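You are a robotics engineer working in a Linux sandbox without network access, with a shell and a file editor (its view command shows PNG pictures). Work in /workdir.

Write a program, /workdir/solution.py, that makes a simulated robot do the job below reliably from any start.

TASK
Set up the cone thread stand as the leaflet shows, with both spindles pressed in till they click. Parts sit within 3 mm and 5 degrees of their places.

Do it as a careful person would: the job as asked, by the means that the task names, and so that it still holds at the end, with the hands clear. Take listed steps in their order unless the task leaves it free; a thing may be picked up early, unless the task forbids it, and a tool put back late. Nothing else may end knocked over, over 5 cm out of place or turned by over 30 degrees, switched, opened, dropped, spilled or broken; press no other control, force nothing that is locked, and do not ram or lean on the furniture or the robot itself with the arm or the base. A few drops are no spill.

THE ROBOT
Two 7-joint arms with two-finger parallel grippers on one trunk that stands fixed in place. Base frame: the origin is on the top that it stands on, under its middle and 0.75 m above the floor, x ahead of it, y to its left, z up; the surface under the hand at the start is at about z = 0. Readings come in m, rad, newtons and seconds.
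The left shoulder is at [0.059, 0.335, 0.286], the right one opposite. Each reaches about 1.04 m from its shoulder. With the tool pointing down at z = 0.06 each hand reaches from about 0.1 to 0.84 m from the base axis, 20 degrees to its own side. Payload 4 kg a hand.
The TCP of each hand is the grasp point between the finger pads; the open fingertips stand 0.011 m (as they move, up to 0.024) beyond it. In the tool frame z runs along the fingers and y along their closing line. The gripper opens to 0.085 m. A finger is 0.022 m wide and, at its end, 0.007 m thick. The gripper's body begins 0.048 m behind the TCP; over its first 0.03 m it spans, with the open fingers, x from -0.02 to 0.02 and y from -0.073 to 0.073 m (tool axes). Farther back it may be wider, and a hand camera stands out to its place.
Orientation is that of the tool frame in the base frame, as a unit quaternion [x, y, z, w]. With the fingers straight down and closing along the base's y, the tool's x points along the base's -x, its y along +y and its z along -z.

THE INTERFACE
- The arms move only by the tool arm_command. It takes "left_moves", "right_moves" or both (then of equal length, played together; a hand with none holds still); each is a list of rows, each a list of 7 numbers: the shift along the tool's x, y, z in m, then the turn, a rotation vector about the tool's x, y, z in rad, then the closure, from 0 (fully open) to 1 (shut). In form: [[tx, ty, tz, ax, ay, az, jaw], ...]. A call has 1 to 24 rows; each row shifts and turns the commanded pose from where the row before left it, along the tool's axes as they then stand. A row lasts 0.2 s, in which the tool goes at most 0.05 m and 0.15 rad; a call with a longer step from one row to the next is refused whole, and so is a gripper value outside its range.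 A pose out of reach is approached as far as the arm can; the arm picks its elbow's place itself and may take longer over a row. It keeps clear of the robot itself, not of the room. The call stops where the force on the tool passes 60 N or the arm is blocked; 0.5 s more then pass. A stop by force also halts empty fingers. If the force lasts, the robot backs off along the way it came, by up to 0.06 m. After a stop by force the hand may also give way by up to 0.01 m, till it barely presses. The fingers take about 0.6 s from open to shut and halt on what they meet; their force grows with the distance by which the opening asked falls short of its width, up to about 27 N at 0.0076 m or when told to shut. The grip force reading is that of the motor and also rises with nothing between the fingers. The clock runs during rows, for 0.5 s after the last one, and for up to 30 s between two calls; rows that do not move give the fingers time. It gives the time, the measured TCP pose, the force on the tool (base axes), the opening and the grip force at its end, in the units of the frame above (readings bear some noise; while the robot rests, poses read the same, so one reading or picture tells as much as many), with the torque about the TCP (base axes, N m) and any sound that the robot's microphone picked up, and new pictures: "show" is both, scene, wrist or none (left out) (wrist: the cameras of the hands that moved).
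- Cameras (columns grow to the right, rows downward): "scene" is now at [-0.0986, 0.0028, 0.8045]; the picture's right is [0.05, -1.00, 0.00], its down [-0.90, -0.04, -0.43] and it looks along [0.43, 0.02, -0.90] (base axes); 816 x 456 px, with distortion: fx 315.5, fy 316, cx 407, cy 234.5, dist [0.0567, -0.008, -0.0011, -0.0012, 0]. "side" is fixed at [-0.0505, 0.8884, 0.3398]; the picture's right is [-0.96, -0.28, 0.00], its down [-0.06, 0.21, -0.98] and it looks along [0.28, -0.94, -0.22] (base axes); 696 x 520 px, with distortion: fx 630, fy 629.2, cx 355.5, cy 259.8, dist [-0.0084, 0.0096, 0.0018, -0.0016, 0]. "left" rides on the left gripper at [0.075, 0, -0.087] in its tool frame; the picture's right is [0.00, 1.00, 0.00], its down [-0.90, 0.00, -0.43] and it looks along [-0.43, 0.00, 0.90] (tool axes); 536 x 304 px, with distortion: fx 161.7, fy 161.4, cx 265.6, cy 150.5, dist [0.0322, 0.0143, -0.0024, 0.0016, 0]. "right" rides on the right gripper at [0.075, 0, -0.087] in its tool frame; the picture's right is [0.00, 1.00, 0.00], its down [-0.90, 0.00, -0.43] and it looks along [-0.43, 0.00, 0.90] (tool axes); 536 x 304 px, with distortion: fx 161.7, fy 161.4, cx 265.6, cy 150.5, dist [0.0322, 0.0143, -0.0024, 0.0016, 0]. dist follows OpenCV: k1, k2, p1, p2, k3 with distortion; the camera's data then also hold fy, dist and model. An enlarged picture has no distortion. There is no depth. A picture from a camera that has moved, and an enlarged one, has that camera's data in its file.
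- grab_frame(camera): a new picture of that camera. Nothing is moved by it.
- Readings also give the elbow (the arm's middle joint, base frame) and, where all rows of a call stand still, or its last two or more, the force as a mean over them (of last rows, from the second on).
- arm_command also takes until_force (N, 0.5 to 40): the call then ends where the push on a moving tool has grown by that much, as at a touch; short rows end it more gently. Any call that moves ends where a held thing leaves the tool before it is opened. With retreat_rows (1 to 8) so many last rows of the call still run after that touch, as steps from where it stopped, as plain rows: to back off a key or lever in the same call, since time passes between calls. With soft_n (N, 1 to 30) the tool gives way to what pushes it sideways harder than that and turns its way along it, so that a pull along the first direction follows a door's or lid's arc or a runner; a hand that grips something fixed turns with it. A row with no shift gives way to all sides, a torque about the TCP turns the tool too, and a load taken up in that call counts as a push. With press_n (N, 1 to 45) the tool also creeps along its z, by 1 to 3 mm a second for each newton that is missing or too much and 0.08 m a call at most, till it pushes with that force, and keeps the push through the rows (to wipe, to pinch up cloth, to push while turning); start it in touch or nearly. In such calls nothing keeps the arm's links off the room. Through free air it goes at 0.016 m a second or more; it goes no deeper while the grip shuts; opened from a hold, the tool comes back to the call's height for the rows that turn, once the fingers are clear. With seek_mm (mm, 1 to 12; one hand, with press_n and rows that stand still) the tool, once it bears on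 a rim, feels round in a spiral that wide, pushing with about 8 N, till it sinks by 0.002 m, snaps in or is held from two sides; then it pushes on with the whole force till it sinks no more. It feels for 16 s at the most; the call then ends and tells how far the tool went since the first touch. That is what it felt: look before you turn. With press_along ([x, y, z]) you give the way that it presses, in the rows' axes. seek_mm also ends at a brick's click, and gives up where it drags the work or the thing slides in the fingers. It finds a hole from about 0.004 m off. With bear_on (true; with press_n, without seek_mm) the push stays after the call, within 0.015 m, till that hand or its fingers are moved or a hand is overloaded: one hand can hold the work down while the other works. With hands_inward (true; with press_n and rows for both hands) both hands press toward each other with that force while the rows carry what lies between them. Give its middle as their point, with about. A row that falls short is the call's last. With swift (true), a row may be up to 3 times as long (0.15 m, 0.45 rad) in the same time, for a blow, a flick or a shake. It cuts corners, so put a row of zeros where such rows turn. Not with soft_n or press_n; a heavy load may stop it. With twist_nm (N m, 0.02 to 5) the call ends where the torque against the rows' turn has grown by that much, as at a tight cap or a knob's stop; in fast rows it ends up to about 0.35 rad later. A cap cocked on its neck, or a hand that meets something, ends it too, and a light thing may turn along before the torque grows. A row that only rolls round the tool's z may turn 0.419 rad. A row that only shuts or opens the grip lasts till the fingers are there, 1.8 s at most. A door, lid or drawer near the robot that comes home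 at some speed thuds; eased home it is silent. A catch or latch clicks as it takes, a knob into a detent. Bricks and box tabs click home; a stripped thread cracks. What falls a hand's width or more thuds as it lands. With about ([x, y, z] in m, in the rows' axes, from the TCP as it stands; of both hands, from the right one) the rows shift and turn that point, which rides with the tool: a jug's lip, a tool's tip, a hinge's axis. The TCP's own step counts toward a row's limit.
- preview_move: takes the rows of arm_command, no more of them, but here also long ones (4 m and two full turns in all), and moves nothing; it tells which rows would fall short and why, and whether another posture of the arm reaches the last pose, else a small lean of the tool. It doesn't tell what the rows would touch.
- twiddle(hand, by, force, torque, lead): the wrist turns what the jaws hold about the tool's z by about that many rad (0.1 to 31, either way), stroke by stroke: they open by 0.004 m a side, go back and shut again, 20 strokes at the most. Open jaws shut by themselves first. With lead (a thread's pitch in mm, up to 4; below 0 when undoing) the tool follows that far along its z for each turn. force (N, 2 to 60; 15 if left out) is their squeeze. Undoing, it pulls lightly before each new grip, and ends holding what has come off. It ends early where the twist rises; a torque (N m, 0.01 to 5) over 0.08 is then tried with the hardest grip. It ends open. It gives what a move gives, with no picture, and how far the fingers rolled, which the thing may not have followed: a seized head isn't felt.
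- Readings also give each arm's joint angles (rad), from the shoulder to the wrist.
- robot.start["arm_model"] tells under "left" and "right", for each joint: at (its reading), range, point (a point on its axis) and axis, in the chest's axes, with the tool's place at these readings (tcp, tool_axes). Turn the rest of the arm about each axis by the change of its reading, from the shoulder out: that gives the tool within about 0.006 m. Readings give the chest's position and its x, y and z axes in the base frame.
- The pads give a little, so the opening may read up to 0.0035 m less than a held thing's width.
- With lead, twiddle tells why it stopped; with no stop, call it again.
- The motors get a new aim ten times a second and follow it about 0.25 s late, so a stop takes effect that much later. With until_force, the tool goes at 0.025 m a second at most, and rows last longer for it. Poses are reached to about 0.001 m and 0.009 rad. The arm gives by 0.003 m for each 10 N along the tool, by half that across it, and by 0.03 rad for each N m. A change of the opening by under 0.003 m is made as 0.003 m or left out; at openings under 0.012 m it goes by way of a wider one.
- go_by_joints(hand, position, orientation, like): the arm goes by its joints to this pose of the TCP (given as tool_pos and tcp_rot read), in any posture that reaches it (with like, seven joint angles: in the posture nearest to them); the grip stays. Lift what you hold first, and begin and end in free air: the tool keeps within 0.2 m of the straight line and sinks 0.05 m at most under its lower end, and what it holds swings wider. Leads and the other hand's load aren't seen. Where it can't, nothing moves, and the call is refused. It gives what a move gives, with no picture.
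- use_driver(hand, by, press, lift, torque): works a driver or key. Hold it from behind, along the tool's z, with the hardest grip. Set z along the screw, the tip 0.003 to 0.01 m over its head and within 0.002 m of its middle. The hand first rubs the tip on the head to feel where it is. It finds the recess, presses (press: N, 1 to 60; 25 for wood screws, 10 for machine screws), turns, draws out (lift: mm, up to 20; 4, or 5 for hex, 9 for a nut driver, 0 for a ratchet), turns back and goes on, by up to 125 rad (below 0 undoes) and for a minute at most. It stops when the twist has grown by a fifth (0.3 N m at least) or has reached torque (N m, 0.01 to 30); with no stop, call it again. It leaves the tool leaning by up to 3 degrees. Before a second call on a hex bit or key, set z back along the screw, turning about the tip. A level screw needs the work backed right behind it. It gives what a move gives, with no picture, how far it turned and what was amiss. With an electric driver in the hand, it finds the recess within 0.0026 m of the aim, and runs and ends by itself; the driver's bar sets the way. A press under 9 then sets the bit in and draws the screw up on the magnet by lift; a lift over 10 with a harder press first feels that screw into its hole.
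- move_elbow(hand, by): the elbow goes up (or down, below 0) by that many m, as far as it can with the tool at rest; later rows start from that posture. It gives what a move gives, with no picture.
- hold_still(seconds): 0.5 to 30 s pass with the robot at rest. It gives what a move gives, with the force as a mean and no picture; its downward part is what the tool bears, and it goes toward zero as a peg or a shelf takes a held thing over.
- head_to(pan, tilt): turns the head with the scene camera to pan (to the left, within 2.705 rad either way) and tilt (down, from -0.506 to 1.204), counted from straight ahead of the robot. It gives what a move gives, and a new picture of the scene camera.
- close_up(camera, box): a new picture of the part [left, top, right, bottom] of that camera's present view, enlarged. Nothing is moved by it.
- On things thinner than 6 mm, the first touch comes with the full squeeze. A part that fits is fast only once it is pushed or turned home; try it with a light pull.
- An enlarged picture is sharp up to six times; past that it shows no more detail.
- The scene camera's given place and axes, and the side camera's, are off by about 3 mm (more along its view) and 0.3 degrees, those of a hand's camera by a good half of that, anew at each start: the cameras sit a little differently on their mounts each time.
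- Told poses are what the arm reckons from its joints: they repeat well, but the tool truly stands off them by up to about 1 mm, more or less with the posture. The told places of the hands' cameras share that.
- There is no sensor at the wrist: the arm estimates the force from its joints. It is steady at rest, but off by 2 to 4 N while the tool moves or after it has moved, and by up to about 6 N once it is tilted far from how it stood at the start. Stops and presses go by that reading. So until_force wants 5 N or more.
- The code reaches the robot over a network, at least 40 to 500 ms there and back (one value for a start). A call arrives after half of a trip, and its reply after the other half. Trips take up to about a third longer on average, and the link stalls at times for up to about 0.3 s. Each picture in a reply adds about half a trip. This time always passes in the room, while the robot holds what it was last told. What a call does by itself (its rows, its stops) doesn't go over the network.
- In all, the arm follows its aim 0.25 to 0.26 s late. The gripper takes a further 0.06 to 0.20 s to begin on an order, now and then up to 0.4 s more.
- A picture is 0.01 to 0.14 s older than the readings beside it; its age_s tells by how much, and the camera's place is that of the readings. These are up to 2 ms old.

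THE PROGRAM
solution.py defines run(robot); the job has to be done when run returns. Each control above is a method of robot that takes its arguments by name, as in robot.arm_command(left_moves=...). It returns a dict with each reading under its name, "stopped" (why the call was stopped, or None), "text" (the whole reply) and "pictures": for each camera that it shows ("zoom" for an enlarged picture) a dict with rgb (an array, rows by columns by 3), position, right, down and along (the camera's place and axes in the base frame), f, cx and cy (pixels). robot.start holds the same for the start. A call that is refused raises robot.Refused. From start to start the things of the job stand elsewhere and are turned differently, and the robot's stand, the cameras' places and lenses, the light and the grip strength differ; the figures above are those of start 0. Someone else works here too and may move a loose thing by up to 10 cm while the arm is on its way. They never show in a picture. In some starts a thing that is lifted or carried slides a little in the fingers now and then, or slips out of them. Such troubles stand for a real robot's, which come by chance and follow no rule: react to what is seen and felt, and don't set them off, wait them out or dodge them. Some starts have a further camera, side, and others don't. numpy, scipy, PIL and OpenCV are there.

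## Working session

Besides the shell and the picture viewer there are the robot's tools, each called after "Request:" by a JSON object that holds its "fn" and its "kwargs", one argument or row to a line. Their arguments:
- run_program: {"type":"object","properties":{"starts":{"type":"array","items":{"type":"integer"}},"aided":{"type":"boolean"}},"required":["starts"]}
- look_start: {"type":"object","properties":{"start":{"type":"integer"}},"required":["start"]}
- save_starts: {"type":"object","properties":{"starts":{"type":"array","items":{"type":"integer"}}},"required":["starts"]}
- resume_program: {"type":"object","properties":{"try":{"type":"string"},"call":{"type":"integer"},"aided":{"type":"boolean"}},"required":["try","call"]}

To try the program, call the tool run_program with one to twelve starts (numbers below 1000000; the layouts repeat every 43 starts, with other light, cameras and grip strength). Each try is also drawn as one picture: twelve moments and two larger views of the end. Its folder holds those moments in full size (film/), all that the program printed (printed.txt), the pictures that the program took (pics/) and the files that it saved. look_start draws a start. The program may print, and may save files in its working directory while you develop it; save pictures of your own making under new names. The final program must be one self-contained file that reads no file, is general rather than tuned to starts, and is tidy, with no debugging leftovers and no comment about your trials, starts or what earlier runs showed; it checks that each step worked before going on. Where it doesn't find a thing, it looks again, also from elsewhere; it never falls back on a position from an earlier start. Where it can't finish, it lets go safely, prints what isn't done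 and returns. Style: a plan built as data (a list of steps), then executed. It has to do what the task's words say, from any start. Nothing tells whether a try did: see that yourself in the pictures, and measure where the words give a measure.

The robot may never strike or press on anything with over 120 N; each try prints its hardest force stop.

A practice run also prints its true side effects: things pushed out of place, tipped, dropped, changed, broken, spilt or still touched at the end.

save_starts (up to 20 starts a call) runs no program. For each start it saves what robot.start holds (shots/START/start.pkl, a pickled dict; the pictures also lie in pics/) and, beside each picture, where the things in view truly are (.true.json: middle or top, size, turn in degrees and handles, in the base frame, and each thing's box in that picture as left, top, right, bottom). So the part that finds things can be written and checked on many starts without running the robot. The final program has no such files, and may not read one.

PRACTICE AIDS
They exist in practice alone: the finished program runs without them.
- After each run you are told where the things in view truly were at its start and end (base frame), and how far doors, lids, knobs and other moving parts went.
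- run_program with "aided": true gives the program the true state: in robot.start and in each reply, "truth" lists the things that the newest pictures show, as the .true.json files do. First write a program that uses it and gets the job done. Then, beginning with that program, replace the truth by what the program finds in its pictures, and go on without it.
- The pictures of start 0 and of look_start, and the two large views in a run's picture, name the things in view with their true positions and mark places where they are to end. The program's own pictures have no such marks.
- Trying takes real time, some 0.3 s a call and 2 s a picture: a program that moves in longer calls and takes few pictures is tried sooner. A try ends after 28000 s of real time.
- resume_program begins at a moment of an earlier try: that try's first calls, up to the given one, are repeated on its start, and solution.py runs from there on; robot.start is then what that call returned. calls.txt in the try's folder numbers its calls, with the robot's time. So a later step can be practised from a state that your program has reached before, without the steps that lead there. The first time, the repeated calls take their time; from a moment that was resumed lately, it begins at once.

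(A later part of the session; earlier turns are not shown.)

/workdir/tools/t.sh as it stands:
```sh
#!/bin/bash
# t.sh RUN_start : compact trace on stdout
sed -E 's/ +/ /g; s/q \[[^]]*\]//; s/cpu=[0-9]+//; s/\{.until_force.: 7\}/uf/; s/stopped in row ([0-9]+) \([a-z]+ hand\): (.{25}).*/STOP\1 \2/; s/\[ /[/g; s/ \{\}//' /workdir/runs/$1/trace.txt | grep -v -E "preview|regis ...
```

```bash
cd /workdir && cat src/h_planner.py
```

```text
# ---------------------------------------------------------------- planning moves

STATIONS = ((0.35, 0.37), (0.30, 0.58), (0.36, 0.14), (0.42, 0.30))     # x, and y to a hand's own side
STANDOFF = frame(-0.08 * UP)                                            # from a grasp, along the tool
LIFT = 0.032                                                            # that frees a part from a rack
SHOVES = (0.03, 0.07, 0.11)                                             # how far a part may be pushed
RUN_UP = 0.02                                                           # from how far behind it
SIDEWAYS = 1.05                                                         # how far to each side the room is free
LEVERS = np.array([0.5, 0.6, 0.35, 0.5, 0.25, 0.3, 0.12])               # how far each joint moves the hand, per rad


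def placed(balls, poses):
    """Balls (x, y, z, radius), carried to each of many poses."""
    centres = balls[:, :3] @ poses[:, :3, :3].transpose(0, 2, 1) + poses[:, None, :3, 3]
    return np.concatenate([centres, np.broadcast_to(balls[:, 3:], (*centres.shape[:2], 1))], 2)


def strung(starts, ends, radius, count):
    """A row of balls from each start to its end."""
    centres = np.linspace(starts, ends, count, axis=1)
    return np.concatenate([centres, np.full((*centres.shape[:2], 1), radius)], 2)


def gaps(balls, things, far=0.03):
    """For each row of balls, its gap to each thing; gaps wider than `far` aren't told apart."""
    table = np.full((len(balls), len(things)), far)
    lows, highs = balls[..., :3] - balls[..., 3:] - far, balls[..., :3] + balls[..., 3:] + far
    lowest, highest = lows.min(1), highs.max(1)
    for index, thing in enumerate(things):
        corners = np.concatenate(hulls_of([thing]))
        low, high = corners.min(0), corners.max(0)
        rows = np.flatnonzero(((lowest < high) & (highest > low)).all(1))
        row, ball = np.nonzero(((lows[rows] < high) & (highs[rows] > low)).all(2))
        if len(row):
            near = balls[rows[row], ball]
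            np.minimum.at(table[:, index], rows[row], thing.distance(near[:, :3]) - near[:, 3])
    return table


def gap_to_table(balls):
    return (balls[..., 2] - balls[..., 3]).min(-1)


def hand_at(tools, opening):
    """The balls that stand in for a hand, at each of many poses."""
    return placed(np.vstack([fingers(round(opening)).balls, WRIST.balls]), tools)


def hand_fits(tools, opening, things):
    """At which of many poses a hand is clear of the table and of some things."""
    hand = hand_at(tools, opening)
    return np.column_stack([gap_to_table(hand), gaps(hand, things, far=MM)]).min(1) > 0.5 * MM


def gaps_to_line(balls, starts, ends):
    """For each row of balls, its gap to a straight line."""
    span = (ends - starts)[:, None]
    offsets = balls[..., :3] - starts[:, None]
    share = np.clip((offsets * span).sum(2) / (span * span).sum(2), 0, 1)
    return (np.linalg.norm(offsets - share[..., None] * span, axis=2) - balls[..., 3]).min(1)


@dataclass
class Grasp:
    """A way for one arm to take a part, and the pose that the part is then taken to be in."""
    arm: Arm
    grip: Grip
    tilt: float
    start: np.ndarray
    cost: float

    @property
    def pose(self):
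        return self.grip.pose(self.tilt)

    def aim(self, pose):
        """Where the tool goes for the part at a pose."""
        return shifted(pose, self.grip.poise) @ self.pose

    def hold(self, seen):
        """The part's pose in the tool's axes once the fingers have centred it, from where it was seen in them."""
        off = seen @ self.pose
        return frame(off[:3, 3] * [1, 0, 1], turn_between(frame(), off) * [0, 1, 0]) @ inverse(self.pose)


class Planner:
    """Chooses grasps and paths that the arms can reach and that keep clear of everything."""

    def __init__(self, rig, bench):
        self.rig, self.bench = rig, bench
        self.rng = np.random.default_rng(0)
        self.dead_ends = []     # grasps with which a part, once lifted, could not be brought where it should go

    def station(self, arm, index=0):
        """A pose in which a hand waits, clear of the work, and looks down on the table."""
        x, out = STATIONS[index]
        if index == 0 and self.bench.base.known:
            out = max(out, arm.side * self.bench.base.pose[1, 3] + 0.31)
        return frame((x, arm.side * out, 0.37)) @ DOWN

    @staticmethod
    def posture(arm, tool, flip=False):
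        """The joint angles with which an arm reaches a pose, elbow up, and whether it does."""
        (joints,), (reached,) = arm.chain.solve(tool[None], arm.chain.postures(tool[None], flip))
        return joints, reached

    def room(self, arm, tools, joints, opening, things, other_joints=None):
        """For each pose, the gaps of hand and arm to table and room, to the robot's own body and to each thing."""
        points = arm.chain.forward(joints)[0]
        hand = hand_at(tools, opening)
        links = np.concatenate([strung(points[:, 1], points[:, 3], 0.056, 8)[:, 2:],
                                strung(points[:, 3], points[:, 5], 0.05, 7)], 1)
        whole = np.concatenate([hand, links], 1)
        body = np.column_stack([gaps(hand, [arm.column]), gaps_to_line(hand, points[:, 1], points[:, 3]) - 0.056,
                                gaps(whole, self.rig.head + self.rig.other(arm).body(other_joints))])
        bounds = np.minimum(gap_to_table(whole), SIDEWAYS - (np.abs(whole[..., 1]) + whole[..., 3]).max(1))
        return np.column_stack([bounds, body.min(1) - 3 * MM, gaps(whole, things)])

    def rate(self, arm, tools, opening, things, rise, part=None):
        """What each tool pose costs in awkwardness and tightness; infinite where the hand can't get to it,
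        back off from it or rise from it. The `part` is in the way too, but for the rise."""
        costs = np.full(len(tools), np.inf)
        waiting, _ = self.posture(self.rig.other(arm), self.station(self.rig.other(arm)))
        every = things + [part] * bool(part)
        stages = [(tools @ blend(frame(), STANDOFF, share), every) for share in (0, 1, 0.5)]
        stages += [(shifted(tools, height * UP), things) for height in np.arange(rise, 0.01, -0.04)]
        for flip in (False, True):
            rows = np.flatnonzero(tools[:, 2, 2] < 0.15)
            seeds, cost = arm.chain.postures(tools, flip), np.zeros(len(tools))
            for stage, (poses, obstacles) in enumerate(stages):
                if len(rows):
                    joints, reached = arm.chain.solve(poses[rows], seeds[rows])
                    keep = reached & (arm.chain.margin(joints) > 0.05)
                    rows, joints = rows[keep], joints[keep]
                if len(rows):
                    room = self.room(arm, poses[rows], joints, opening, obstacles, waiting)
                    cost[rows] = np.maximum(cost[rows], 2 * (np.clip(1 - room[:, 1:] / 0.025, 0, 1) ** 2).sum(1)
                                            + 5 * np.maximum(0.4 - arm.chain.margin(joints), 0))
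                    seeds[rows] = seeds[rows] if stage else joints
                    rows = rows[room.min(1) > 0.5 * MM]
            cost += (2 * flip + 1 + tools[:, 2, 2] + 5 * np.maximum(0.5 - np.abs(seeds[:, 5]), 0)
                     + 0.12 * np.abs(seeds - arm.joints).max(1) + 0.3 * np.abs(seeds[:, 4])
                     + 7 * np.maximum(-arm.side * tools[:, 1, 3] - 0.08, 0))
            costs[rows] = np.minimum(costs[rows], cost[rows])
        return costs

    def rate_placing(self, arm, goals, rise, grips, width, things):
        """As rate, for tool poses in a part's axes (rows) and goals at which it is let go (columns).
        Those that the hand hides from the head cost more."""
        tools = (goals @ grips[:, None]).reshape(-1, 4, 4)
        spots, eye = np.tile(goals[:, :3, 3], (len(grips), 1)), self.rig.scene.pose[None, :3, 3]
        hidden = np.clip(1 - gaps_to_line(hand_at(tools, width), spots, eye) / 0.02, 0, 1)
        costs = self.rate(arm, tools, width + RELEASE, things, rise) + hidden
        return costs.reshape(len(grips), -1)

    def picks(self, starts, kind, things, part=None):
        """For each arm and grip: tool poses in a part's axes, and what each (row) costs at each start (column)."""
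        for arm, grip in itertools.product(self.rig.arms, kind.grips):
            poses = np.array([grip.pose(tilt) for tilt in grip.tilts])
            tools = (shifted(starts, grip.poise) @ poses[:, None]).reshape(-1, 4, 4)
            skew, lying = np.abs(tools[:, 2, 1]), np.tile(np.abs(starts[:, 2, 2]) < 0.8, len(poses))
            fits = np.flatnonzero(lying & (skew < 0.12) if grip.pinch else skew < 0.8)
            for opening in (grip.width, grip.opening):
                fits = fits[hand_fits(shifted(tools[fits], -grip.poise / 2), opening, things)]
            costs = np.full(len(tools), np.inf)
            costs[fits] = self.rate(arm, tools[fits], grip.opening, things, LIFT, part) + 4 * skew[fits] + grip.cost
            yield arm, grip, poses, costs.reshape(len(poses), -1)

    def grasps(self, part, goals, rise=LIFT, ignored=None, starts=None):
        """The ways to take a part, where it is or from other starts, that let it be set down at one of the goals;
        the best first."""
        others, there = self.bench.known(part, ignored), part if starts is None else None
        starts = part.guises() if there else starts
        found = []
        for arm, grip, poses, costs in self.picks(starts, part.kind, others, there):
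            costs[[grip.tilts.index(end.tilt) for end in self.dead_ends if (end.arm, end.grip) == (arm, grip)]] = np.inf
            rows = np.isfinite(costs).any(1)
            if rows.any() and len(goals):
                costs[rows] += self.rate_placing(arm, goals, rise, poses[rows], grip.width, others).min(1)[:, None]
                found += [Grasp(arm, grip, grip.tilts[row], starts[column], costs[row, column])
                          for row, column in np.argwhere(np.isfinite(costs))]
        return sorted(found, key=lambda grasp: grasp.cost)

    def placings(self, arm, goals, rise):
        """The goals at which an arm can set down what it holds, the best first."""
        if not len(goals):
            return []
        costs = self.rate_placing(arm, goals, rise, inverse(arm.hold)[None], arm.gripped, self.bench.known(arm.part))[0]
        return [goals[index] for index in np.argsort(costs) if np.isfinite(costs[index])]

    def loose(self, part):
        """The other parts that lie about on the table, the nearest first."""
        others = [other for other in self.bench.known(part)
                  if other.kind.grips and other.seat is None and not other.racked]
        return sorted(others, key=lambda other: apart(other.pose, part.pose)[0])

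    def on_seat(self, part, goal):
        """A loose part that takes up the room that a part needs at its goal, if there is one."""
        balls = placed(part.shape.balls, np.array([shifted(goal, height * UP) for height in (0, 0.03, 0.06)]))
        return next((other for other in self.loose(part) if gaps(balls, [other]).min() < 5 * MM), None)

    def spare_places(self, part, stance, goal=None):
        """Poses in which a part could be put down in a stance, on free table between the kit's outer ends;
        if there are any, those from which it is easy to take on to its goal."""
        things = self.bench.known()
        (near, right), (far, left) = self.bench.zone(0.14, 0.45, 0.06)
        spots = np.mgrid[near:far:0.02, max(right - 0.2, -0.55):left:0.02, 0:1].reshape(3, -1).T
        room = gaps(np.column_stack([spots, np.zeros(len(spots))])[:, None], things, far=0.1).min(1)
        reach = np.min([np.abs(np.linalg.norm((spots - arm.chain.shoulder)[:, :2], axis=1) - 0.38)
                        for arm in self.rig.arms], 0)
        chosen = []
        for spot in spots[np.argsort(0.3 * reach + 0.1 * np.abs(spots[:, 1]) - room)]:
            if len(chosen) < 7 and all(np.linalg.norm(spot - other) > 0.08 for other in chosen):
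                chosen.append(spot)
        places = np.array([frame(spot + 2 * MM * UP, heading * UP) @ stance @ spun(spin)
                           for spot in chosen for heading in circle(12) for spin in (0, np.pi)])
        places = places[gaps(placed(part.shape.balls, places), self.bench.known(part)).min(1) > 0.015]
        if goal is None or not len(places):
            return places
        onward = self.grasps(part, part.kind.turned(goal), part.kind.rise(goal), starts=places)
        easy = np.array([grasp.start for grasp in onward if grasp.cost < onward[0].cost + 2] or places)
        return places[(np.abs(places[:, None] - easy)[..., 2:] < MM).all((2, 3)).any(1)]

    def pushers(self, radius):
        """Poses of the shut hand from which, going along x, it runs into a ball that rests on the origin."""
        def drawn():
            tip = frame((-radius - RUN_UP, self.rng.uniform(-0.012, 0.012), 0), self.rng.normal(0, [0.45, 0.45, 0]))
            roll = self.rng.choice(circle(4)) + self.rng.normal(0, 0.2)
            return tip @ DOWN @ spun(roll) @ frame(-MM * fingertip(0) * UP)

        tools = np.array([drawn() for _ in range(600)])
        tools[:, 2, 3] += 0.4 * radius - gap_to_table(placed(fingers(0).balls, tools))
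        ends = np.array([[[-0.1, 0, radius]], [[0, 0, radius]]])
        return tools[gaps_to_line(placed(fingers(0).balls, tools), *ends) < 0.3 * radius]

    def shoves(self, part):
        """Ways to push a part into the open, the best first: an arm, the tool's pose behind the part, and its push."""
        others = self.bench.known(part)
        things = [*others, *self.rig.head, *(arm.column for arm in self.rig.arms)]
        balls = placed(part.shape.balls, part.pose[None])[0]
        decks = [0] + [MM * other.kind.deck for other in others if gaps(balls[None], [other]).min() < 5 * MM]
        floor = min(decks, key=lambda deck: abs(deck - gap_to_table(balls)))
        feet = balls[gap_to_table(balls[:, None]) < gap_to_table(balls) + 6 * MM]
        pushers, found = self.pushers(feet[:, 3].max()), []
        for heading, length in itertools.product(circle(16) + np.arctan2(part.pose[1, 2], part.pose[0, 2]), SHOVES):
            way = spun(heading)[:3, 0]
            slide = np.array([shifted(part.pose, run * way) for run in np.linspace(0, length, 8)])
            room, end = gaps(placed(part.shape.balls, slide), things), part.middle(slide[-1])[:3, 3]
            if (room < np.minimum(room[0], 3 * MM) - 2 * MM).any() or end[0] < 0.11 or abs(end[1]) > 0.54:
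                continue
            x, y, _, _ = feet[np.argmin(feet[:, :3] @ way - feet[:, 3])]
            tools, push = frame((x, y, floor), heading * UP) @ pushers, (length + RUN_UP) * way
            for run in np.arange(0, length + RUN_UP, 0.01):
                tools = tools[hand_fits(shifted(tools, run * way), 0, things)]
            for arm in self.rig.arms:
                costs = np.maximum(self.rate(arm, tools[:60], 0, others, 0, part),
                                   self.rate(arm, shifted(tools[:60], push), 0, others, 0))
                if np.isfinite(costs).any():
                    picks = self.picks(shifted(part.guises(), length * way), part.kind, others)
                    onward = min(20, *(pick[-1].min() for pick in picks))
                    found.append((costs.min() + onward, arm, tools[costs.argmin()], push))
        return [shove[1:] for shove in sorted(found, key=lambda shove: shove[0])]

    @staticmethod
    def track(arm, start, poses):
        """The joint angles that an arm takes along a path from a posture, or None if it can't follow it."""
        joints, limit = [start], np.clip(arm.chain.margin(start) - 0.005, -0.02, 0.02)
        for pose in poses:
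            (angles,), (reached,) = arm.chain.solve(pose[None], joints[-1][None], 8)
            if not reached or arm.chain.margin(angles) < limit or np.abs(angles - joints[-1]).max() > 0.6:
                return None
            joints.append(angles)
        return np.array(joints[1:])

    def clearance(self, arm, joints):
        """As room, for rows of joint angles, and counting what the hand holds; gives the tool's poses too."""
        tools, things = arm.chain.forward(joints)[2], self.bench.known(arm.part)
        room = self.room(arm, tools, joints, arm.opening, things)
        if arm.part:
            load = placed(arm.part.shape.balls, tools @ arm.hold)
            body = gaps(load, [arm.column, *self.rig.head, *self.rig.other(arm).body()]).min(1)
            room = np.minimum(room, np.column_stack([gap_to_table(load), body, gaps(load, things)]))
        return tools, room

    @staticmethod
    def vias(arm, joints, span):
        """A posture, and others within a span above and round it through which the arm may leave or reach it."""
        count = int(650 * span ** 2)
        rng, spread = np.random.default_rng(0), np.linspace(0, 1, count)[:, None]
        seeds = joints + spread * rng.normal(size=(count, 7)) * [0, 0, 0, 0, 0.25, 0.3, 0.3]
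        tools, tool = arm.chain.forward(seeds)[2], arm.chain.forward(joints)[2][0]
        backward = rng.random((count, 1))
        ways = (1 - backward) * UP - backward * tool[:3, 2] + spread * rng.normal(size=(count, 3)) * [0.9, 0.9, 0]
        tools[:, :3, 3] = tool[:3, 3] + rng.uniform(0.03, span, (count, 1)) * unit(ways)
        return np.vstack([joints, np.clip(arm.chain.solve(tools, seeds)[0], arm.chain.low + 0.1, arm.chain.high - 0.1)])

    def ways(self, arm, end, lowest, span):
        """Clear ways by the joints to a posture, of three straight legs, the best first; as tool poses and their gaps.

        The gap that a pose should keep grows with its distance from both ends; a way costs more the less it keeps,
        and the farther it takes a load from the open table."""
        ends, end_room = self.clearance(arm, np.array([arm.joints, end]))
        to_table, to_body, to_thing = (0.7, lowest, 5), (0.05, 0.015, 20), (0.15, 0.025, 30)
        slope, ample, price = np.transpose([to_table, to_body] + [to_thing] * (end_room.shape[1] - 2))
        least = np.minimum(end_room - MM, 0)

        def tightness(starts, stops, count):
            tools, room = self.clearance(arm, np.linspace(starts, stops, count).reshape(-1, 7))
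            away = np.linalg.norm((tools[:, None] - ends)[..., :3, :] * [0.05, 0.05, 0.05, 1], axis=(2, 3))
            wanted = np.minimum((least + slope * away[..., None]).min(1), ample)
            costs = np.where(room < np.minimum(wanted, 0.25 * wanted), np.inf, price * np.maximum(wanted - room, 0))
            spots = tools[:, :2, 3]
            astray = np.linalg.norm(spots - np.clip(spots, *self.bench.zone(0.1, 0.45, 0.2)), axis=1) if arm.part else 0
            return (costs.max(1) + 5 * astray).reshape(count, -1).max(0)

        outs, ins = self.vias(arm, arm.joints, span), self.vias(arm, end, span)
        leaving, arriving = (tightness(vias[0], vias, 10) + np.linalg.norm((vias - vias[0]) * LEVERS, axis=1)
                             for vias in (outs, ins))
        costs = leaving[:, None] + np.linalg.norm((outs[:, None] - ins) * LEVERS, axis=2) + arriving
        checked = np.zeros(costs.shape, bool)
        while checked.sum() < 60 and np.isfinite(costs.min()):
            a, b = np.unravel_index(costs.argmin(), costs.shape)
            if checked[a, b]:
                joints = np.vstack([joint_line(*pair) for pair in itertools.pairwise([outs[0], outs[a], ins[b], end])])
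                tools, room = self.clearance(arm, joints)
                yield tools, room[:, 1:].min(1)
            extra = 1 if checked[a, b] else tightness(outs[a], ins[b], len(joint_line(outs[a], ins[b])))[0]
            for alike in (costs[a], costs[:, b]):
                alike += 0.25 * min(extra, 0.4)
            costs[a, b], checked[a, b] = np.inf if checked[a, b] else costs[a, b] + extra, True

    def route(self, arm, target, onward=()):
        """A clear path to a target from which the poses `onward` can be reached, or None."""
        lowest = 0.1 if self.bench.leaflet.known else 0.29
        ends = [joints for joints, reached in (self.posture(arm, target, flip) for flip in (False, True))
                if reached and self.passable(arm, joints, [target], onward)]
        ends.sort(key=lambda joints: np.abs(joints - arm.joints).sum())
        for span, end in itertools.product((0.28, 0.5), ends):
            for tools, room in itertools.islice(self.ways(arm, end, lowest, span), 6):
                path = thinned([arm.pose, *tools[1:-1], target], np.clip(room[1:], 0.012, 0.03 if arm.part else 0.04))
                if self.passable(arm, arm.joints, path, onward) and self.rig.reaches(arm, [*path, *onward]):
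                    return path
        return None

    def way_out(self, arm, posture):
        """A clear path up into free air, from where the joints can swing straight to a posture."""
        for tool in sorted(arm.chain.forward(self.vias(arm, arm.joints, 0.5))[2], key=lambda tool: -tool[2, 3]):
            path = line(arm.pose, tool, 0.02)
            if self.passable(arm, arm.joints, path, ()):
                swing = joint_line(self.track(arm, arm.joints, path)[-1], posture)
                if self.clearance(arm, swing)[1].min() > 0.025:
                    return path
        raise Trouble(f"no way for the {arm.name} hand to its station")

    def passable(self, arm, start, path, onward):
        """Whether the arm can follow a path from a posture without touching anything, and go on from there;
        only then may what it holds meet other things."""
        joints = self.track(arm, start, [*path, *onward])
        if joints is None:
            return False
        room = self.clearance(arm, np.vstack([start, joints[:len(path)]]))[1]
        bare = self.room(arm, np.array([*path, *onward]), joints, arm.opening, self.bench.known(arm.part))
        return (room > np.minimum(room[0] - MM, 0)).all() and bare[len(path) - 1:].min() > 0


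def joint_line(start, stop):
    """Postures from one straight to another, closely spaced."""
    return np.linspace(start, stop, 2 + int(np.abs(stop - start) @ LEVERS / 0.03))


def thinned(poses, strides):
    """A path through poses, after the first, in steps of about the stride that is given for each stretch."""
    sizes = [max(distance / stride, angle / min(4 * stride, 0.14))
             for (distance, angle), stride in zip(map(apart, poses, poses[1:]), strides)]
    run = np.concatenate([[0], np.cumsum(sizes) + 1e-9 * np.arange(1, len(poses))])
    marks = np.interp(np.linspace(0, run[-1], int(np.ceil(run[-1])) + 1)[1:], run, np.arange(len(poses)))
    return [blend(poses[int(mark - 1e-9)], poses[int(mark - 1e-9) + 1], mark - int(mark - 1e-9)) for mark in marks]
```

```bash
cd /workdir && cat src/i_job.py
```

```text
# ---------------------------------------------------------------- the job

@dataclass
class Step:
    """One step of the leaflet: a part, and its seat in mm along the base (label in front) and over the table."""
    text: str
    kind: Kind
    along: float
    height: float

    @property
    def seat(self):
        return frame(MM * np.array([self.along, 0, self.height]))


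PLAN = [
    Step("press the left spindle into the base", SPINDLE, -HOLE, 7.5),
    Step("press the right spindle into the base", SPINDLE, HOLE, 7.5),
    Step("slide a holder onto the left spindle", HOLDER, -HOLE, 20.5),
    Step("slide a holder onto the right spindle", HOLDER, HOLE, 20.5),
    Step("set the red cone on the left holder", RED_CONE, -HOLE, 24.5),
    Step("set the blue cone on the right holder", BLUE_CONE, HOLE, 24.5),
    Step("stand the mast in its socket, eyes over the cones", MAST, 0, 8),
]
TRIES = 12                          # for each step
SLIDES = (0.012, 0.024, 0.036)      # by which a part may have sunk in the fingers
ASIDES = [0 * UP] * 2 + [0.8 * MM * spun(heading)[:3, 0] for heading in 3 * circle(8)]      # aims at a seat, in turn


class Job:
    """Carries out the steps of the plan."""

    def __init__(self, robot):
        self.rig = Rig(robot)
        self.bench = Bench(self.rig)
        self.planner = Planner(self.rig, self.bench)

    # moving about

    def travel(self, arm, target, onward=()):
        """Take a hand to a pose by a clear path; tells whether there was one."""
        path = self.planner.route(arm, target, onward)
        if path:
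            self.rig.play(arm, path)
        return bool(path)

    def park(self, arm, index=0):
        """Take a hand to one of its stations, and open it unless it holds something."""
        station = self.planner.station(arm, index)
        if apart(arm.pose, station)[0] > 0.02 and not self.travel(arm, station):
            posture, _ = self.planner.posture(arm, station)
            self.rig.play(arm, self.planner.way_out(arm, posture))
            self.rig.swing(arm, posture)
        if not arm.part and arm.asked < WIDE_OPEN:
            self.rig.set_fingers(arm, WIDE_OPEN)

    def park_both(self, index=0):
        for arm in sorted(self.rig.arms, key=lambda arm: arm.pose[2, 3]):
            self.park(arm, index)

    def rise(self, arm, height):
        self.rig.go(arm, shifted(arm.pose, height * UP), 0.012)

    def back_off(self, arm):
        self.rig.go(arm, arm.pose @ STANDOFF, 0.02)

    def trim(self, arm, point, aim):
        """Make up for what the arm stays off: bring a point, given in the tool's axes, to its aim.
        Tells whether something was touched."""
        for _ in range(4):
            off = aim - carry(arm.pose, point)
            if np.linalg.norm(off * [1, 1, 0.6]) < 0.45 * MM:
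                break
            if self.rig.feel(arm, shifted(arm.pose, 0.65 * off), 0.003):
                return True
        return False

    def skim(self, arm, depth):
        """Go down by some depth, or till the fingertips are just clear of what they meet."""
        if self.rig.feel(arm, shifted(arm.pose, -depth * UP), 0.001):
            self.trim(arm, 0 * UP, arm.pose[:3, 3] + 1.3 * MM * UP)

    # finding things

    def survey(self):
        """Take the hands out of the way and find everything."""
        for arm in self.rig.arms:
            self.rig.go(arm, at_height(arm.pose, max(arm.pose[2, 3], 0.33)))
        self.park_both()
        for arm in self.rig.arms:
            self.rig.calibrate(arm)
        self.rig.turn_head(-0.15, 1.12)
        wide = self.rig.look(self.rig.scene, [[0.45, -0.5, 0], [0.45, 0.45, 0], [0.7, 0, 0.3]])
        self.bench.spot(self.bench.leaflet, [wide])
        self.find(self.bench.parts)

    def find(self, parts):
        """Look for those parts that aren't known: round where they were last, then from one station after another."""
        for part in parts:
            if part.seen and not part.known:
                self.find_near(part, part.middle()[:3, 3] * [1, 1, 0])
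        for index in range(len(STATIONS)):
            lost = [part for part in parts if not part.known]
            if lost:
                self.park_both(index)
                views = self.bench.overview()
                for part in lost:
                    self.bench.spot(part, views)

    def look_anew(self):
        """Take the hands clear, and find again all that isn't on the stand yet."""
        self.park_both()
        for part in self.bench.known(self.bench.leaflet, *(arm.part for arm in self.rig.arms)):
            part.known = part.seat is not None
            self.find([part])

    def find_near(self, part, point):
        """Look for a part round a point, from the stations and then from right above."""
        self.park_both()
        if self.bench.spot(part, self.bench.around(point)):
            return
        arm = max(self.rig.arms, key=lambda arm: (not arm.part, arm.side * point[1]))
        if self.travel(arm, frame((max(point[0], 0.25) + 0.05, point[1], 0.26)) @ DOWN):
            self.bench.spot(part, self.bench.around(point))

    def uncover(self, part):
        """Move the nearest loose thing away from where a part got lost, as it may lie under it or on it."""
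        if part.seen and not any(arm.part for arm in self.rig.arms):
            for other in self.planner.loose(part):
                if np.linalg.norm((other.pose - part.pose)[:2, 3]) < 0.12 and self.set_aside(other, None):
                    return

    # handling parts

    def take(self, part, grasps):
        """Pick a part up by the first grasp that can be reached; gives the arm that holds it, or None."""
        for grasp in grasps[:8]:
            arm, target = grasp.arm, grasp.aim(grasp.start)
            self.park(self.rig.other(arm))
            if abs(arm.asked - grasp.grip.opening) > 3:
                self.rig.set_fingers(arm, grasp.grip.opening)
            if self.travel(arm, target @ STANDOFF, line(target @ STANDOFF, target, 0.015)):
                part.pose = grasp.start
                try:
                    self.close_in(arm, part, grasp)
                    self.grip(arm, part, grasp)
                except Miss:
                    part.known, part.misses = False, part.misses + 1
                    raise
                part.misses = 0
                self.rise(arm, LIFT)
                return arm
        return None

    def close_in(self, arm, part, grasp):
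        """Bring the open fingers round a part in stages, looking at it before each."""
        cameras = self.bench.cameras_with(arm, part.middle()[:3, 3], 1)
        try:
            for count, slack, back in ((2, 3, 0.04), (1, 2, 0)):
                self.bench.follow(part, cameras[:count], slack)
                target = grasp.aim(part.pose)
                self.rig.go(arm, target @ frame(carry(inverse(target), arm.pose[:3, 3]) * UP))
                touched = self.rig.feel(arm, target @ frame(-back * UP), 0.005)
                if touched and apart(arm.pose, target)[0] > 5 * MM * grasp.grip.pinch:
                    raise Miss(f"the hand met something on its way to the {part.name}")
            self.bench.follow(part, cameras[:1], 2)
        except Trouble:
            self.back_off(arm)
            raise
        off = (grasp.aim(part.pose) - arm.pose)[:3, 3] * [1, 1, 0]
        if np.linalg.norm(off) > 0.7 * MM:
            self.rig.feel(arm, shifted(arm.pose, off), 0.003)
        if grasp.grip.pinch:
            self.skim(arm, 2 * POISE)

    def grip(self, arm, part, grasp):
        """Shut the fingers on a part and check that they hold it."""
        width = grasp.grip.width
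        self.rig.set_fingers(arm, width - 14)
        if abs(arm.opening - width) > 2 + 0.15 * width:
            opening = arm.opening
            self.let_go(arm, grasp.grip.opening)
            raise Miss(f"the fingers closed to {opening:.0f} mm on the {part.name}")
        arm.part, arm.grasp, arm.gripped = part, grasp, arm.opening
        arm.hold = grasp.hold(inverse(arm.pose) @ part.pose)

    def let_go(self, arm, opening):
        arm.part = None
        self.rig.set_fingers(arm, opening)
        self.back_off(arm)

    def bring(self, arm, goals, rise):
        """Carry the held part to some way over one of the goals; gives that goal, or None."""
        self.park(self.rig.other(arm))
        for goal in self.planner.placings(arm, goals, rise)[:8]:
            tool = goal @ inverse(arm.hold)
            above = shifted(tool, rise * UP)
            if self.travel(arm, above, line(above, tool, 0.02) + line(tool, tool @ STANDOFF, 0.04)):
                return goal
        self.planner.dead_ends.append(arm.grasp)
        return None

    def put_down(self, arm, choices=()):
        """Set the held part down at one of some choices of places, else on any free table, else where it is."""
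        part = arm.part
        spares = (self.planner.spare_places(part, stance) for stance in part.kind.stances)
        for places in itertools.chain(choices, spares):
            if self.bring(arm, places, LIFT) is not None:
                break
        self.rig.feel(arm, shifted(arm.pose, -(part.corners()[:, 2].min() + 0.012) * UP), 0.002)
        self.let_go(arm, arm.gripped + RELEASE)

    def set_aside(self, part, goal):
        """Move a part to where it is out of the way and, if it has a goal, easy to take there."""
        for aim, stance in itertools.product([None] if goal is None else [goal, None], part.kind.stances):
            places = self.planner.spare_places(part, stance, aim)
            arm = self.take(part, self.planner.grasps(part, places))
            if arm:
                self.put_down(arm, [places])
                return True
        return False

    def shove(self, part):
        """Push a part that can't be taken where it lies into the open; tells whether there was a way to."""
        for arm, tool, push in [] if part.racked else self.planner.shoves(part)[:12]:
            self.park(self.rig.other(arm))
            self.rig.set_fingers(arm, 0)
            if self.travel(arm, tool @ STANDOFF, line(tool @ STANDOFF, tool, 0.015)):
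                before = part.middle()
                self.bench.follow(part, self.bench.cameras_with(arm, before[:3, 3], 1), 3)
                tool = shifted(tool, (part.middle() - before)[:3, 3] * [1, 1, 0] + POISE * UP)
                self.rig.go(arm, tool @ STANDOFF)
                if not self.rig.feel(arm, tool, 0.005):
                    self.skim(arm, POISE + 3 * MM)
                    self.rig.feel(arm, shifted(arm.pose, push), 0.005)
                part.known, part.misses = False, 0
                self.back_off(arm)
                return True
        return False

    def fetch(self, parts, goal):
        """Take whichever of the parts is easiest to bring to a goal, having made room for that if need be."""
        blocker = self.planner.on_seat(parts[0], goal)
        goals, rise = parts[0].kind.turned(goal), parts[0].kind.rise(goal)
        if blocker is None or blocker in parts:
            choices = [(part, self.planner.grasps(part, goals, rise)) for part in ([blocker] if blocker else parts)]
            for part, grasps in sorted(choices, key=lambda choice: choice[1][0].cost if choice[1] else np.inf):
                if part.misses > 1 and self.shove(part):
                    raise Trouble(f"the {part.name} had to be moved first")
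                arm = self.take(part, grasps)
                if arm:
                    return arm
            part, grasps = choices[0]
            helpful = (other for other in self.planner.loose(part) if self.planner.grasps(part, goals, rise, other))
            blocker = part if grasps else next(helpful, part)
        if self.set_aside(blocker, goal if blocker in parts else None) or self.shove(blocker):
            raise Trouble(f"the {blocker.name} had to be moved first")
        blocker.known = False
        self.planner.dead_ends.clear()
        raise Trouble(f"no way to move the {blocker.name}")

    # putting parts onto the stand

    def insert(self, arm, seat):
        """Put the held part onto its seat; where it lands on the rim, measure anew and aim a little aside."""
        part, base = arm.part, self.bench.base
        goal = self.bring(arm, part.kind.turned(base.pose @ seat), part.kind.rise(seat))
        if goal is None:
            self.put_down(arm)
            raise Trouble(f"no way to carry the {part.name} to its place")
        seat = inverse(base.pose) @ goal
        self.bench.follow(base, self.bench.cameras_with(arm, base.pose[:3, 3], 1), 3)
        goal, mouth = base.pose @ seat, base.pose[2, 3] + MM * part.kind.mouth
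        for aside in ASIDES:
            if part.kind in RODS:
                self.sound(arm, at_height(goal, mouth))
            elif self.rig.feel(arm, at_height(goal, mouth + 0.014) @ inverse(arm.hold), 0.005):
                self.rise(arm, 0.01)
            self.align(arm, shifted(at_height(goal, mouth + 0.003), aside))
            if self.lower(arm, mouth, goal[2, 3]):
                return self.let_go(arm, arm.gripped + RELEASE)
            self.rise(arm, max(mouth + 0.014 - part.pose[2, 3], 0.006))
        self.put_down(arm)
        part.known = False
        raise Trouble(f"the {part.name} did not go in")

    def sound(self, arm, rim):
        """Touch down beside a hole with the held rod, whose shiny foot shows badly, to learn how low that hangs."""
        part = arm.part
        spots = np.array([shifted(rim, side * 0.009 * arm.pose[:3, 1]) for side in (-1, 1)])
        spot = next(iter(self.planner.placings(arm, spots, 0.012)), spots[0])
        self.rig.feel(arm, at_height(spot, part.pose[2, 3]) @ inverse(arm.hold), 0.005)
        if self.rig.feel(arm, shifted(spot, -0.02 * UP) @ inverse(arm.hold), 0.003):
            print("  sounded", round(1000 * (part.pose[2, 3] - rim[2, 3]), 1))  # DEV
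            arm.hold = inverse(arm.pose) @ at_height(part.pose, rim[2, 3])
        self.rise(arm, 0.005 + max(rim[2, 3] - (arm.pose @ arm.hold)[2, 3], 0))

    def align(self, arm, hover):
        """Bring the held part to a pose just over its seat, measuring it against the base."""
        part = arm.part
        give, slides = (0.5, ()) if part.kind in RODS else (2.5, SLIDES)
        for _ in range(4):
            pads = frame(arm.pose[:3, 3], yaw_of(arm.pose @ spun(np.pi / 2)) * UP)      # x is their closing line
            match = self.bench.gauge(part, arm, Play((0.8, 2, give), (3, 1, 1), pads), slides)
            if match.quality > FAINT:
                arm.hold, part.pose = inverse(arm.pose) @ match.pose, match.pose
            if part.kind.round:
                hover = hover @ spun(yaw_of(inverse(hover) @ part.pose))
            distance, angle = apart(hover, part.pose)
            print("  align", part.name, np.round(1000 * (hover - part.pose)[:3, 3], 2), np.round(angle / DEG, 2), np.round(match.agreed, 2), np.round(match.spread[:3] * 1000, 2))  # DEV
            astray = distance > 1.5 * MM or angle > 0.7 * DEG
            touched = astray and self.rig.feel(arm, hover @ inverse(arm.hold), 0.004)
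            if touched or self.trim(arm, arm.hold[:3, 3], hover[:3, 3]):
                self.rise(arm, 0.004)
                hover = at_height(hover, part.pose[2, 3])
                print("  touched while aligning")  # DEV
            elif distance < 2 * MM and angle < 1.5 * DEG:
                break

    def lower(self, arm, mouth, height):
        """Feed the held part in at the mouth of its seat and down to where it sits; tells whether it went in."""
        part = arm.part

        def down_to(level, stride, force=TOUCH):
            touched = self.rig.feel(arm, shifted(arm.pose, (level - part.pose[2, 3]) * UP), stride, force)
            print("  down", touched, np.round(1000 * (part.pose[:3, 3] - start), 1), round(1000 * (part.pose[2, 3] - height), 1), self.rig.clicked)  # DEV
            return touched

        start = part.pose[:3, 3].copy()  # DEV
        if down_to(mouth - 0.008, 0.0015) and not self.rig.clicked:
            if part.kind.round:
                self.rig.seek(arm)
                print("  sought", np.round(1000 * (part.pose[:3, 3] - start), 1))  # DEV
            if part.pose[2, 3] > mouth - 0.005:
                return self.rig.clicked
        if part.pose[2, 3] > height + 0.008:
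            down_to(height + 0.005, 0.005, TOUCH + 3)
        down_to(height - 0.008, 0.0015)
        inside = abs(part.pose[2, 3] - height) < 0.004 if part.kind in RODS else part.pose[2, 3] < mouth - 0.008
        if inside and part.kind.clicks and not self.rig.clicked:
            down_to(height - 0.01, 0.0015, 25)
        return inside or self.rig.clicked

    def press(self, part, goal):
        """Press a spindle home with shut fingertips."""
        tools = part.kind.turned(goal) @ Grip(2 * part.kind.centre, 0, 0, ()).pose(0)
        others = self.bench.known(part)
        choices = [(cost + apart(arm.pose, tool)[0], arm, tool) for arm in self.rig.arms
                   for cost, tool in zip(self.planner.rate(arm, tools, 0, others, LIFT), tools) if cost < np.inf]
        for _, arm, tool in sorted(choices, key=lambda choice: choice[0])[:12]:
            self.park(self.rig.other(arm))
            self.rig.set_fingers(arm, 0)
            above = shifted(tool, 0.03 * UP)
            if self.travel(arm, above, line(above, shifted(tool, 0.002 * UP), 0.01)):
                self.bench.follow(self.bench.base, self.bench.cameras_with(arm, goal[:3, 3], 1), 2)
                self.rig.feel(arm, shifted(tool, 0.006 * UP), 0.005)
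                self.rig.feel(arm, shifted(tool, -0.02 * UP), 0.002, 40)
                print("  fingertips", self.rig.clicked)  # DEV
                self.back_off(arm)
                return arm
        raise Trouble(f"no way to press on the {part.name}")

    def measure(self, part, arm, seat):
        """Look where a part that should be on its seat is."""
        part.pose = self.bench.base.pose @ seat
        match = self.bench.gauge(part, arm, Play((1, 1, 3), (1, 1, 1), part.pose))
        print("  seated", np.round(1000 * (inverse(part.pose) @ match.pose)[:3, 3], 2), round(lean_of(match.pose) / DEG, 1), np.round(match.agreed, 2))  # DEV
        part.pose, part.known = match.pose, match.quality > FAINT

    def sits(self, part, seat):
        """Whether a part is within 3 mm and 5 degrees of a seat; one that clicks may still stand on its catch."""
        off = inverse(self.bench.base.pose @ seat) @ part.pose
        askew = 0 if part.kind.round else abs(np.sin(yaw_of(off)))
        return (part.known and np.linalg.norm(off[:2, 3]) < 3 * MM and max(lean_of(off), askew) < 5 * DEG
                and abs(off[2, 3]) < (10 if part.kind.clicks else 3) * MM)

    # the steps

    def attempt(self, step, again):
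        """Go on with a step from how things stand; raises Trouble unless its part ends on its seat."""
        base = self.bench.base
        parts = [part for part in self.bench.parts if part.kind is step.kind and part.seat is None]
        for part in parts:
            part.homes = [home for home in part.homes if home[0] is not base] + [(base, step.seat)] * part.seen
        self.find([base, *parts])
        if not base.known:
            raise Trouble("can't find the base")
        if not any(part.known for part in parts):
            self.uncover(parts[0])
            raise Trouble(f"can't find the {parts[0].name}")
        if again:
            self.bench.follow(base, self.bench.cameras_for(base.pose[:3, 3], 2), 4)
        arm = next((arm for arm in self.rig.arms if arm.part), None)
        if arm and arm.part not in parts:
            self.put_down(arm)
        part = next((part for part in parts if self.sits(part, step.seat)), None)
        if part is None or arm and arm.part:
            arm = arm if arm and arm.part else self.fetch([part for part in parts if part.known], base.pose @ step.seat)
            part = arm.part
            self.insert(arm, step.seat)
            self.measure(part, arm, step.seat)
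        if part.kind.clicks and not self.rig.clicked and self.sits(part, step.seat):
            self.press(part, base.pose @ step.seat)
        if not (self.rig.clicked if part.kind.clicks else self.sits(part, step.seat)):
            raise Trouble(f"the {part.name} is not home")
        part.seat, part.known = step.seat, True
        self.bench.put(base, base.pose)

    def do(self, step):
        """Try a step till it has worked; tells whether it did."""
        self.rig.clicked = False
        self.planner.dead_ends.clear()
        bumped = False
        for count in range(TRIES):
            try:
                if bumped:
                    self.look_anew()
                self.attempt(step, count > 0)
                return True
            except Trouble as trouble:
                bumped = isinstance(trouble, Bump)
                print(f"{step.text}: {trouble}")
        return False

    def withdraw(self):
        """Put down whatever is held and take the hands clear."""
        for arm in self.rig.arms:
            try:
                if arm.part:
                    self.put_down(arm)
                self.park(arm)
            except Trouble as trouble:
                print(trouble)


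def run(robot):
    job = Job(robot)
    steps = list(PLAN)
    try:
        job.survey()
        while steps and job.do(steps[0]):
            print("done:", steps.pop(0).text)
    except Trouble as trouble:
        print(trouble)
    job.withdraw()
    for step in steps:
        print("not done:", step.text)
```

```bash
cd /workdir && cat tools/case.py && sed -n 1,60p tools/top.py && ls runs/036_start16 runs/036_start16/film && bash tools/t.sh 036_start16 | tail -40
```

```text
# case.py: rebuild a logged failure as a Job with a fake robot.  case(run, done_steps, kind name, fit index)
exec(open('/workdir/tools/dev.py').read())
class Fake:
    class Refused(Exception): pass
    def __init__(s,n): s.start=pickle.load(open(f'/workdir/shots/{n}/start.pkl','rb'))
def case(run,done,name,index):
    L=pickle.load(open(f'/workdir/runs/{run}/log.pkl','rb'));n=int(run.split('start')[1])%43
    job=Job(Fake(n));b=job.bench
    for p,(nm,k,pose) in zip(b.parts,L['survey']): b.put(p,pose)
    for step in PLAN[:done]:
        p=[p for p in b.parts if p.kind is step.kind and p.seat is None][0];p.seat=step.seat
    b.put(b.base,b.base.pose)
    part=[p for p in b.parts if p.name==name and p.seat is None][0]
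    b.put(part,L['fits'][index]['out'][0])
    for arm in job.rig.arms:
        arm.pose=job.planner.station(arm);arm.joints=job.planner.posture(arm,arm.pose)[0]
    job.rig.reaches=lambda *a:True
    return job,part
# top.py n/seed ... : top view of the harness's end state -> /tmp/o.png
exec(open('/workdir/tools/case.py').read())
def state(a):
    n,seed=map(int,(a+'/0').split('/')[:2]);S=pickle.load(open('/tmp/kin_%d_%d.pkl'%(n,seed),'rb'))
    job=Job(Fake(n));b=job.bench
    for p,t,s in zip(b.parts,S['true'],S['seat']): b.put(p,t)
    for p,t,s in zip(b.parts,S['true'],S['seat']): p.seat=s
    for arm in job.rig.arms: arm.pose=job.planner.station(arm);arm.joints=job.planner.posture(arm,arm.pose)[0]
    if seed>=100:
        for arm,(pose,q,w,i,hold) in zip(job.rig.arms,S['held']): arm.pose,arm.joints,arm.opening,arm.gripped,arm.part,arm.hold=pose,q,w,w,None if i is None else b.parts[i],hold
    job.rig.reaches=lambda *a:True
    return job
def draw(job,label=''):
    im=np.full((400,800,3),255,np.uint8)
    things=job.bench.parts+job.rig.head[:1]+[a.column for a in job.rig.arms]
    for t in sorted(things,key=lambda t:hulls_of([t])[0][:,2].max()):
        c={'red cone':(220,0,0),'blue cone':(0,0,220),'base':(0,150,0),'spindle':(255,0,255),'mast':(255,120,0)}.get(getattr(t,'name',''),(90,90,90))
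        for h in hulls_of([t]): cv2.polylines(im,[cv2.convexHull((np.column_stack([.62-h[:,1],.62-h[:,0]])*640*16).astype(np.int32))],True,c,1,cv2.LINE_AA,4)
    cv2.putText(im,label,(5,20),0,.6,(0,0,0));return im
if __name__=='__main__': sheet([draw(state(a),a) for a in sys.argv[1:]],'/tmp/o.png',1610)
runs/036_start16:
calls.txt
film.png
printed.txt
solution.py
survey.pkl
trace.txtls: cannot access 'runs/036_start16/film': No such file or directory
```

```bash
cd /workdir && cat src/e_kit.py
```

```text
# ---------------------------------------------------------------- the kit and the robot's own body

HOLE = 58                   # mm from the middle of the base to each spindle
MAST_LENGTH = 225           # mm
POISE = 7 * MM              # over the table, from where the fingertips feel for it
ACROSS = (0, np.pi / 2, 0)
DOWN = frame(turn=(np.pi, 0, 0))


def resting(lean, height, headings, centre):
    """Poses in which a thing's axis leans by so many degrees, with its point `centre` mm up the axis at this height."""
    rest = frame(MM * height * UP, (0, lean * DEG, 0)) @ frame(-MM * centre * UP)
    return [spun(heading) @ rest for heading in headings]


@dataclass(eq=False)
class Kind:
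    """A sort of thing: how it looks, how it may rest, how it is taken and how it goes onto the stand."""
    shape: Shape
    rests: list
    centre: float = 0       # mm up its axis to its middle
    step: float = 4         # mm between the spots at which it is searched for
    spins: tuple = (0,)     # the turns about its axis that leave it the same
    grips: tuple = ()
    mouth: float = 0        # mm over the table at which its foot meets what guides it to its seat
    stances: tuple = ()     # how it may be put down on the table, the best way first
    deck: float = 0         # mm over the table of a flat top on which other things may lie
    badge: tuple = ()       # the spans in x and y and the height, in mm, of a brass or wooden face on that top
    reversible: bool = False
    clicks: bool = False

    @property
    def round(self):
        return len(self.spins) > 2

    def rise(self, seat):
        """From how far over its seat it is lowered."""
        return MM * self.mouth + 0.035 - seat[2, 3]

    def turned(self, pose):
        """A pose, and all those about its axis that come to the same."""
        return pose @ np.array([spun(angle) for angle in self.spins])


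@dataclass(frozen=True)
class Grip:
    """A way to hold a thing; lengths in mm, angles in degrees."""
    height: float           # up the thing's axis to the point between the pads
    bite: float             # from that point to the fingertips
    width: float
    tilts: tuple            # of the tool from the axis, about the closing line; over 0 toward the camera
    spin: float = 0
    cost: float = 0
    pinch: bool = False     # a thin thing that lies flat is held by the pads' lowest corners; the bite is theirs

    @property
    def opening(self):
        return min(self.width + (16 if self.pinch else 30), WIDE_OPEN)

    @property
    def poise(self):
        """How far over its place the hand stops; a pinch feels its way down from there."""
        return POISE * self.pinch * UP

    def pose(self, tilt):
        """The tool's pose in the thing's axes."""
        aside, bite = 0, self.bite
        if self.pinch:
            aside, bite = np.sign(tilt) * (11 - bite * np.cos(tilt * DEG)), bite * abs(np.sin(tilt * DEG))
        return (frame(MM * self.height * UP, self.spin * DEG * UP) @ DOWN @ frame(turn=(0, -tilt * DEG, 0))
                @ frame(MM * np.array([aside, 0, bite - fingertip(self.width)])))


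def fingertip(opening):
    """How far the fingertips stand beyond the TCP at this opening; in mm."""
    return np.sqrt(57.2 ** 2 - (opening / 2 - 4.9) ** 2) - 33


def both(*tilts):
    return tuple(sign * tilt for tilt in tilts for sign in (1, -1))


def base_kind():
    shape = Shape(tone=(-1, 1, 0)).body([(8.4, 0.6), (8.4, 20)], half=(89.6, 41.6))
    shape.block((-13, 13), (-13, 13), (20, 34), toned=False).mark((0, 0, 34), half=(5.4, 5.4))
    shape.mark((HOLE, 0, 20), 4.2).mark((-HOLE, 0, 20), 4.2).mark((0, -40, 20.5), half=(30, 6.2))
    return Kind(shape, resting(0, 0, circle(60), 0), step=6, deck=20, badge=((-30, 30), (-46, -34), 20))


def board_kind(half_width, rack):
    shape = Shape(tone=(-0.6, 0, 0.2)).block((-half_width, half_width), (-95, 95), (0, 8))
    shape.block(*rack[:2], (8, rack[2]), toned=False)
    return Kind(shape, resting(0, 0, circle(60), 0), step=7, deck=8, badge=rack)


def leaflet_kind():
    shape = Shape(tone=(0.1, 0.2, 0.3)).body([(0, -4), (0, 0)], half=(210, 151), at=(0, -19, 133), turn=(1.04, 0, 0))
    return Kind(shape, resting(0, 0, np.arange(-130, -49, 2.5) * DEG, 0), centre=133, step=10)


def spindle_kind():
    shape = Shape().body([(3, 0), (4, 1), (4, 84), (3, 85)], sharp=())
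    grips = (Grip(76, 12, 8, (0, *both(15, 30))), Grip(72, 10, 8, both(45, 60), cost=1),
             *(Grip(height, 3, 8, (40, *both(50, 60, 70, 80, 90)), cost=cost, pinch=True)
               for height, cost in ((68, 3), (55, 4), (42.5, 5), (78, 5))))
    rests = resting(90, 8, circle(48)[:24], 42.5) + resting(0, 4, [0], 0)
    return Kind(shape, rests, 42.5, 3, circle(24), grips, mouth=20,
                stances=resting(90, 4, [0], 42.5), reversible=True, clicks=True)


def holder_kind():
    shape = Shape(tone=(0.1, 0.2, 0.3))
    shape.body([(22, 0), (22, 3.2), (17.5, 3.2), (14.6, 33.8), (12, 37)], sharp=(0, 2))
    shape.mark((0, 0, 37), 4.4).mark((0, 0, 0), 4.4, facing=-1)
    rests = resting(0, 22, [0], 18) + resting(17, 23, circle(8), 18) + resting(180, 22, [0], 18)
    rests += [rest for lean in (85, 103, 121) for rest in resting(lean, 21, circle(16), 18)]
    grips = (Grip(22, 13, 33, (0, *both(15, 30))), Grip(22, 8, 33, both(45, 60, 75, 90, 120, 135), cost=1))
    return Kind(shape, rests, 18, 3, circle(24), grips, mouth=92, stances=[frame(), *resting(103, 18, [0], 18)])


def cone_kind(tone):
    shape = Shape(tone).body([(22.2, 0), (21.3, 8)], sharp=(0,), toned=False)
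    shape.body([(24, 8), (27, 11.5), (20.5, 71), (17.8, 75)], sharp=(0,))
    shape.body([(12.7, 75), (11.6, 85)], toned=False).mark((0, 0, 85), 9).mark((0, 0, 0), 20, facing=-1)
    rests = resting(0, 46, [0], 42) + resting(96, 25, circle(24), 42) + resting(70, 36, circle(24), 42)
    grips = (Grip(58, 16, 46, (0, *both(15, 30))), Grip(48, 12, 47, both(35, 45, 55, 65, 80, 95), cost=0.3),
             Grip(38, 12, 49, both(110, 125, 140), cost=1))
    return Kind(shape, rests, 42, 4, circle(24), grips, mouth=92, stances=[frame(), *resting(96, 23, [0], 42)])


def mast_kind():
    shape = Shape().block((-4.9, 4.9), (-4.9, 4.9), (0, MAST_LENGTH))
    shape.body([(2.5, -50), (2.5, 50)], at=(0, 0, 218.5), turn=ACROSS, sharp=())
    for x in (-HOLE, HOLE):
        shape.body([(8, 216), (8, 221)], at=(x, 0, 0), sharp=()).mark((x, 0, 221), 3.8)
    rests = [rest @ spun(np.pi / 2) for rest in resting(90, 9, circle(96), 130)]
    rests += resting(73, 42, circle(96), 130) + resting(0, 4, circle(32)[:16], 0)
    grips = (Grip(208, 16, 10, (15, 25)), Grip(208, 16, 10, (0, 35, -20), cost=1),
             Grip(150, 14, 10, both(45, 60, 75), 90, cost=2), Grip(150, 14, 10, both(60, 75, 90), cost=3),
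             *(Grip(height, 5, 10, (35, 40, *both(45, 55, 65, 75, 90)), 90, cost, pinch=True)
               for height, cost in ((140, 4), (120, 5), (165, 6))))
    return Kind(shape, rests, 130, 4, (0, np.pi), grips, mouth=34, stances=rests[:1])


BASE, LEAFLET = base_kind(), leaflet_kind()
SPINDLE_BOARD = board_kind(80, ((-65, 15), (41, 69), 24))
MAST_BOARD = board_kind(90, ((-20, 20), (42, 78), 34))
SPINDLE, HOLDER, MAST = spindle_kind(), holder_kind(), mast_kind()
RED_CONE, BLUE_CONE = cone_kind((0.8, -0.8, 0)), cone_kind((0, -0.4, 0.4))
RODS = (SPINDLE, MAST)


@functools.cache
def fingers(opening):
    """The moving parts of a gripper at this opening (mm), in the tool's axes."""
    shape, tip, inner = Shape(), fingertip(opening), opening / 2
    for side in (-1, 1):
        shape.block((-11, 11), sorted(side * np.array([inner, inner + 7])), (tip - 37.5, tip))
        shape.block((-11, 11), sorted(side * np.array([inner + 6, inner + 15])), (tip - 46, tip - 13))
        shape.block((-19, 19), sorted(side * np.array([inner + 3, inner + 31])), (tip - 66, tip - 38))
    knuckles = 62 + 0.13 * opening
    return shape.block((-20, 20), (-knuckles, knuckles), (-95, -48))


def pads_shape():
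    shape = Shape()
    for y in (-45.9, 45.9):
        shape.body([(4.6, -3.3), (4.6, 3.3)], half=(6.4, 18.4), at=(0, y, -12.5), turn=(np.pi / 2, 0, 0), sharp=())
    return shape


def wrist_shape():
    shape = Shape().body([(42, -310), (42, -85)]).block((40, 106), (-22, 22), (-121, -79))
    return shape.block((-62, -20), (-22, 22), (-124, -81)).block((30, 85), (-53, 53), (-172, -138))


@functools.cache
def rod_shape(length, radius):
    return Shape().body([(0.6 * radius, -radius), (radius, -0.4 * radius), (radius, length + 0.4 * radius),
                         (0.6 * radius, length + radius)])


def rod(start, end, radius):
    """A round link between two points."""
    turn = Rotation.align_vectors([end - start], [UP])[0].as_rotvec()
    return Thing(rod_shape(round(np.linalg.norm(end - start) / MM, -1), radius), frame(start, turn))


OPEN_PADS, WRIST = pads_shape(), wrist_shape()
HEAD_FOOT = Thing(Shape().body([(52, 0), (52, 45)]).block((-100, 85), (-28, 28), (45, 105)), frame())
```

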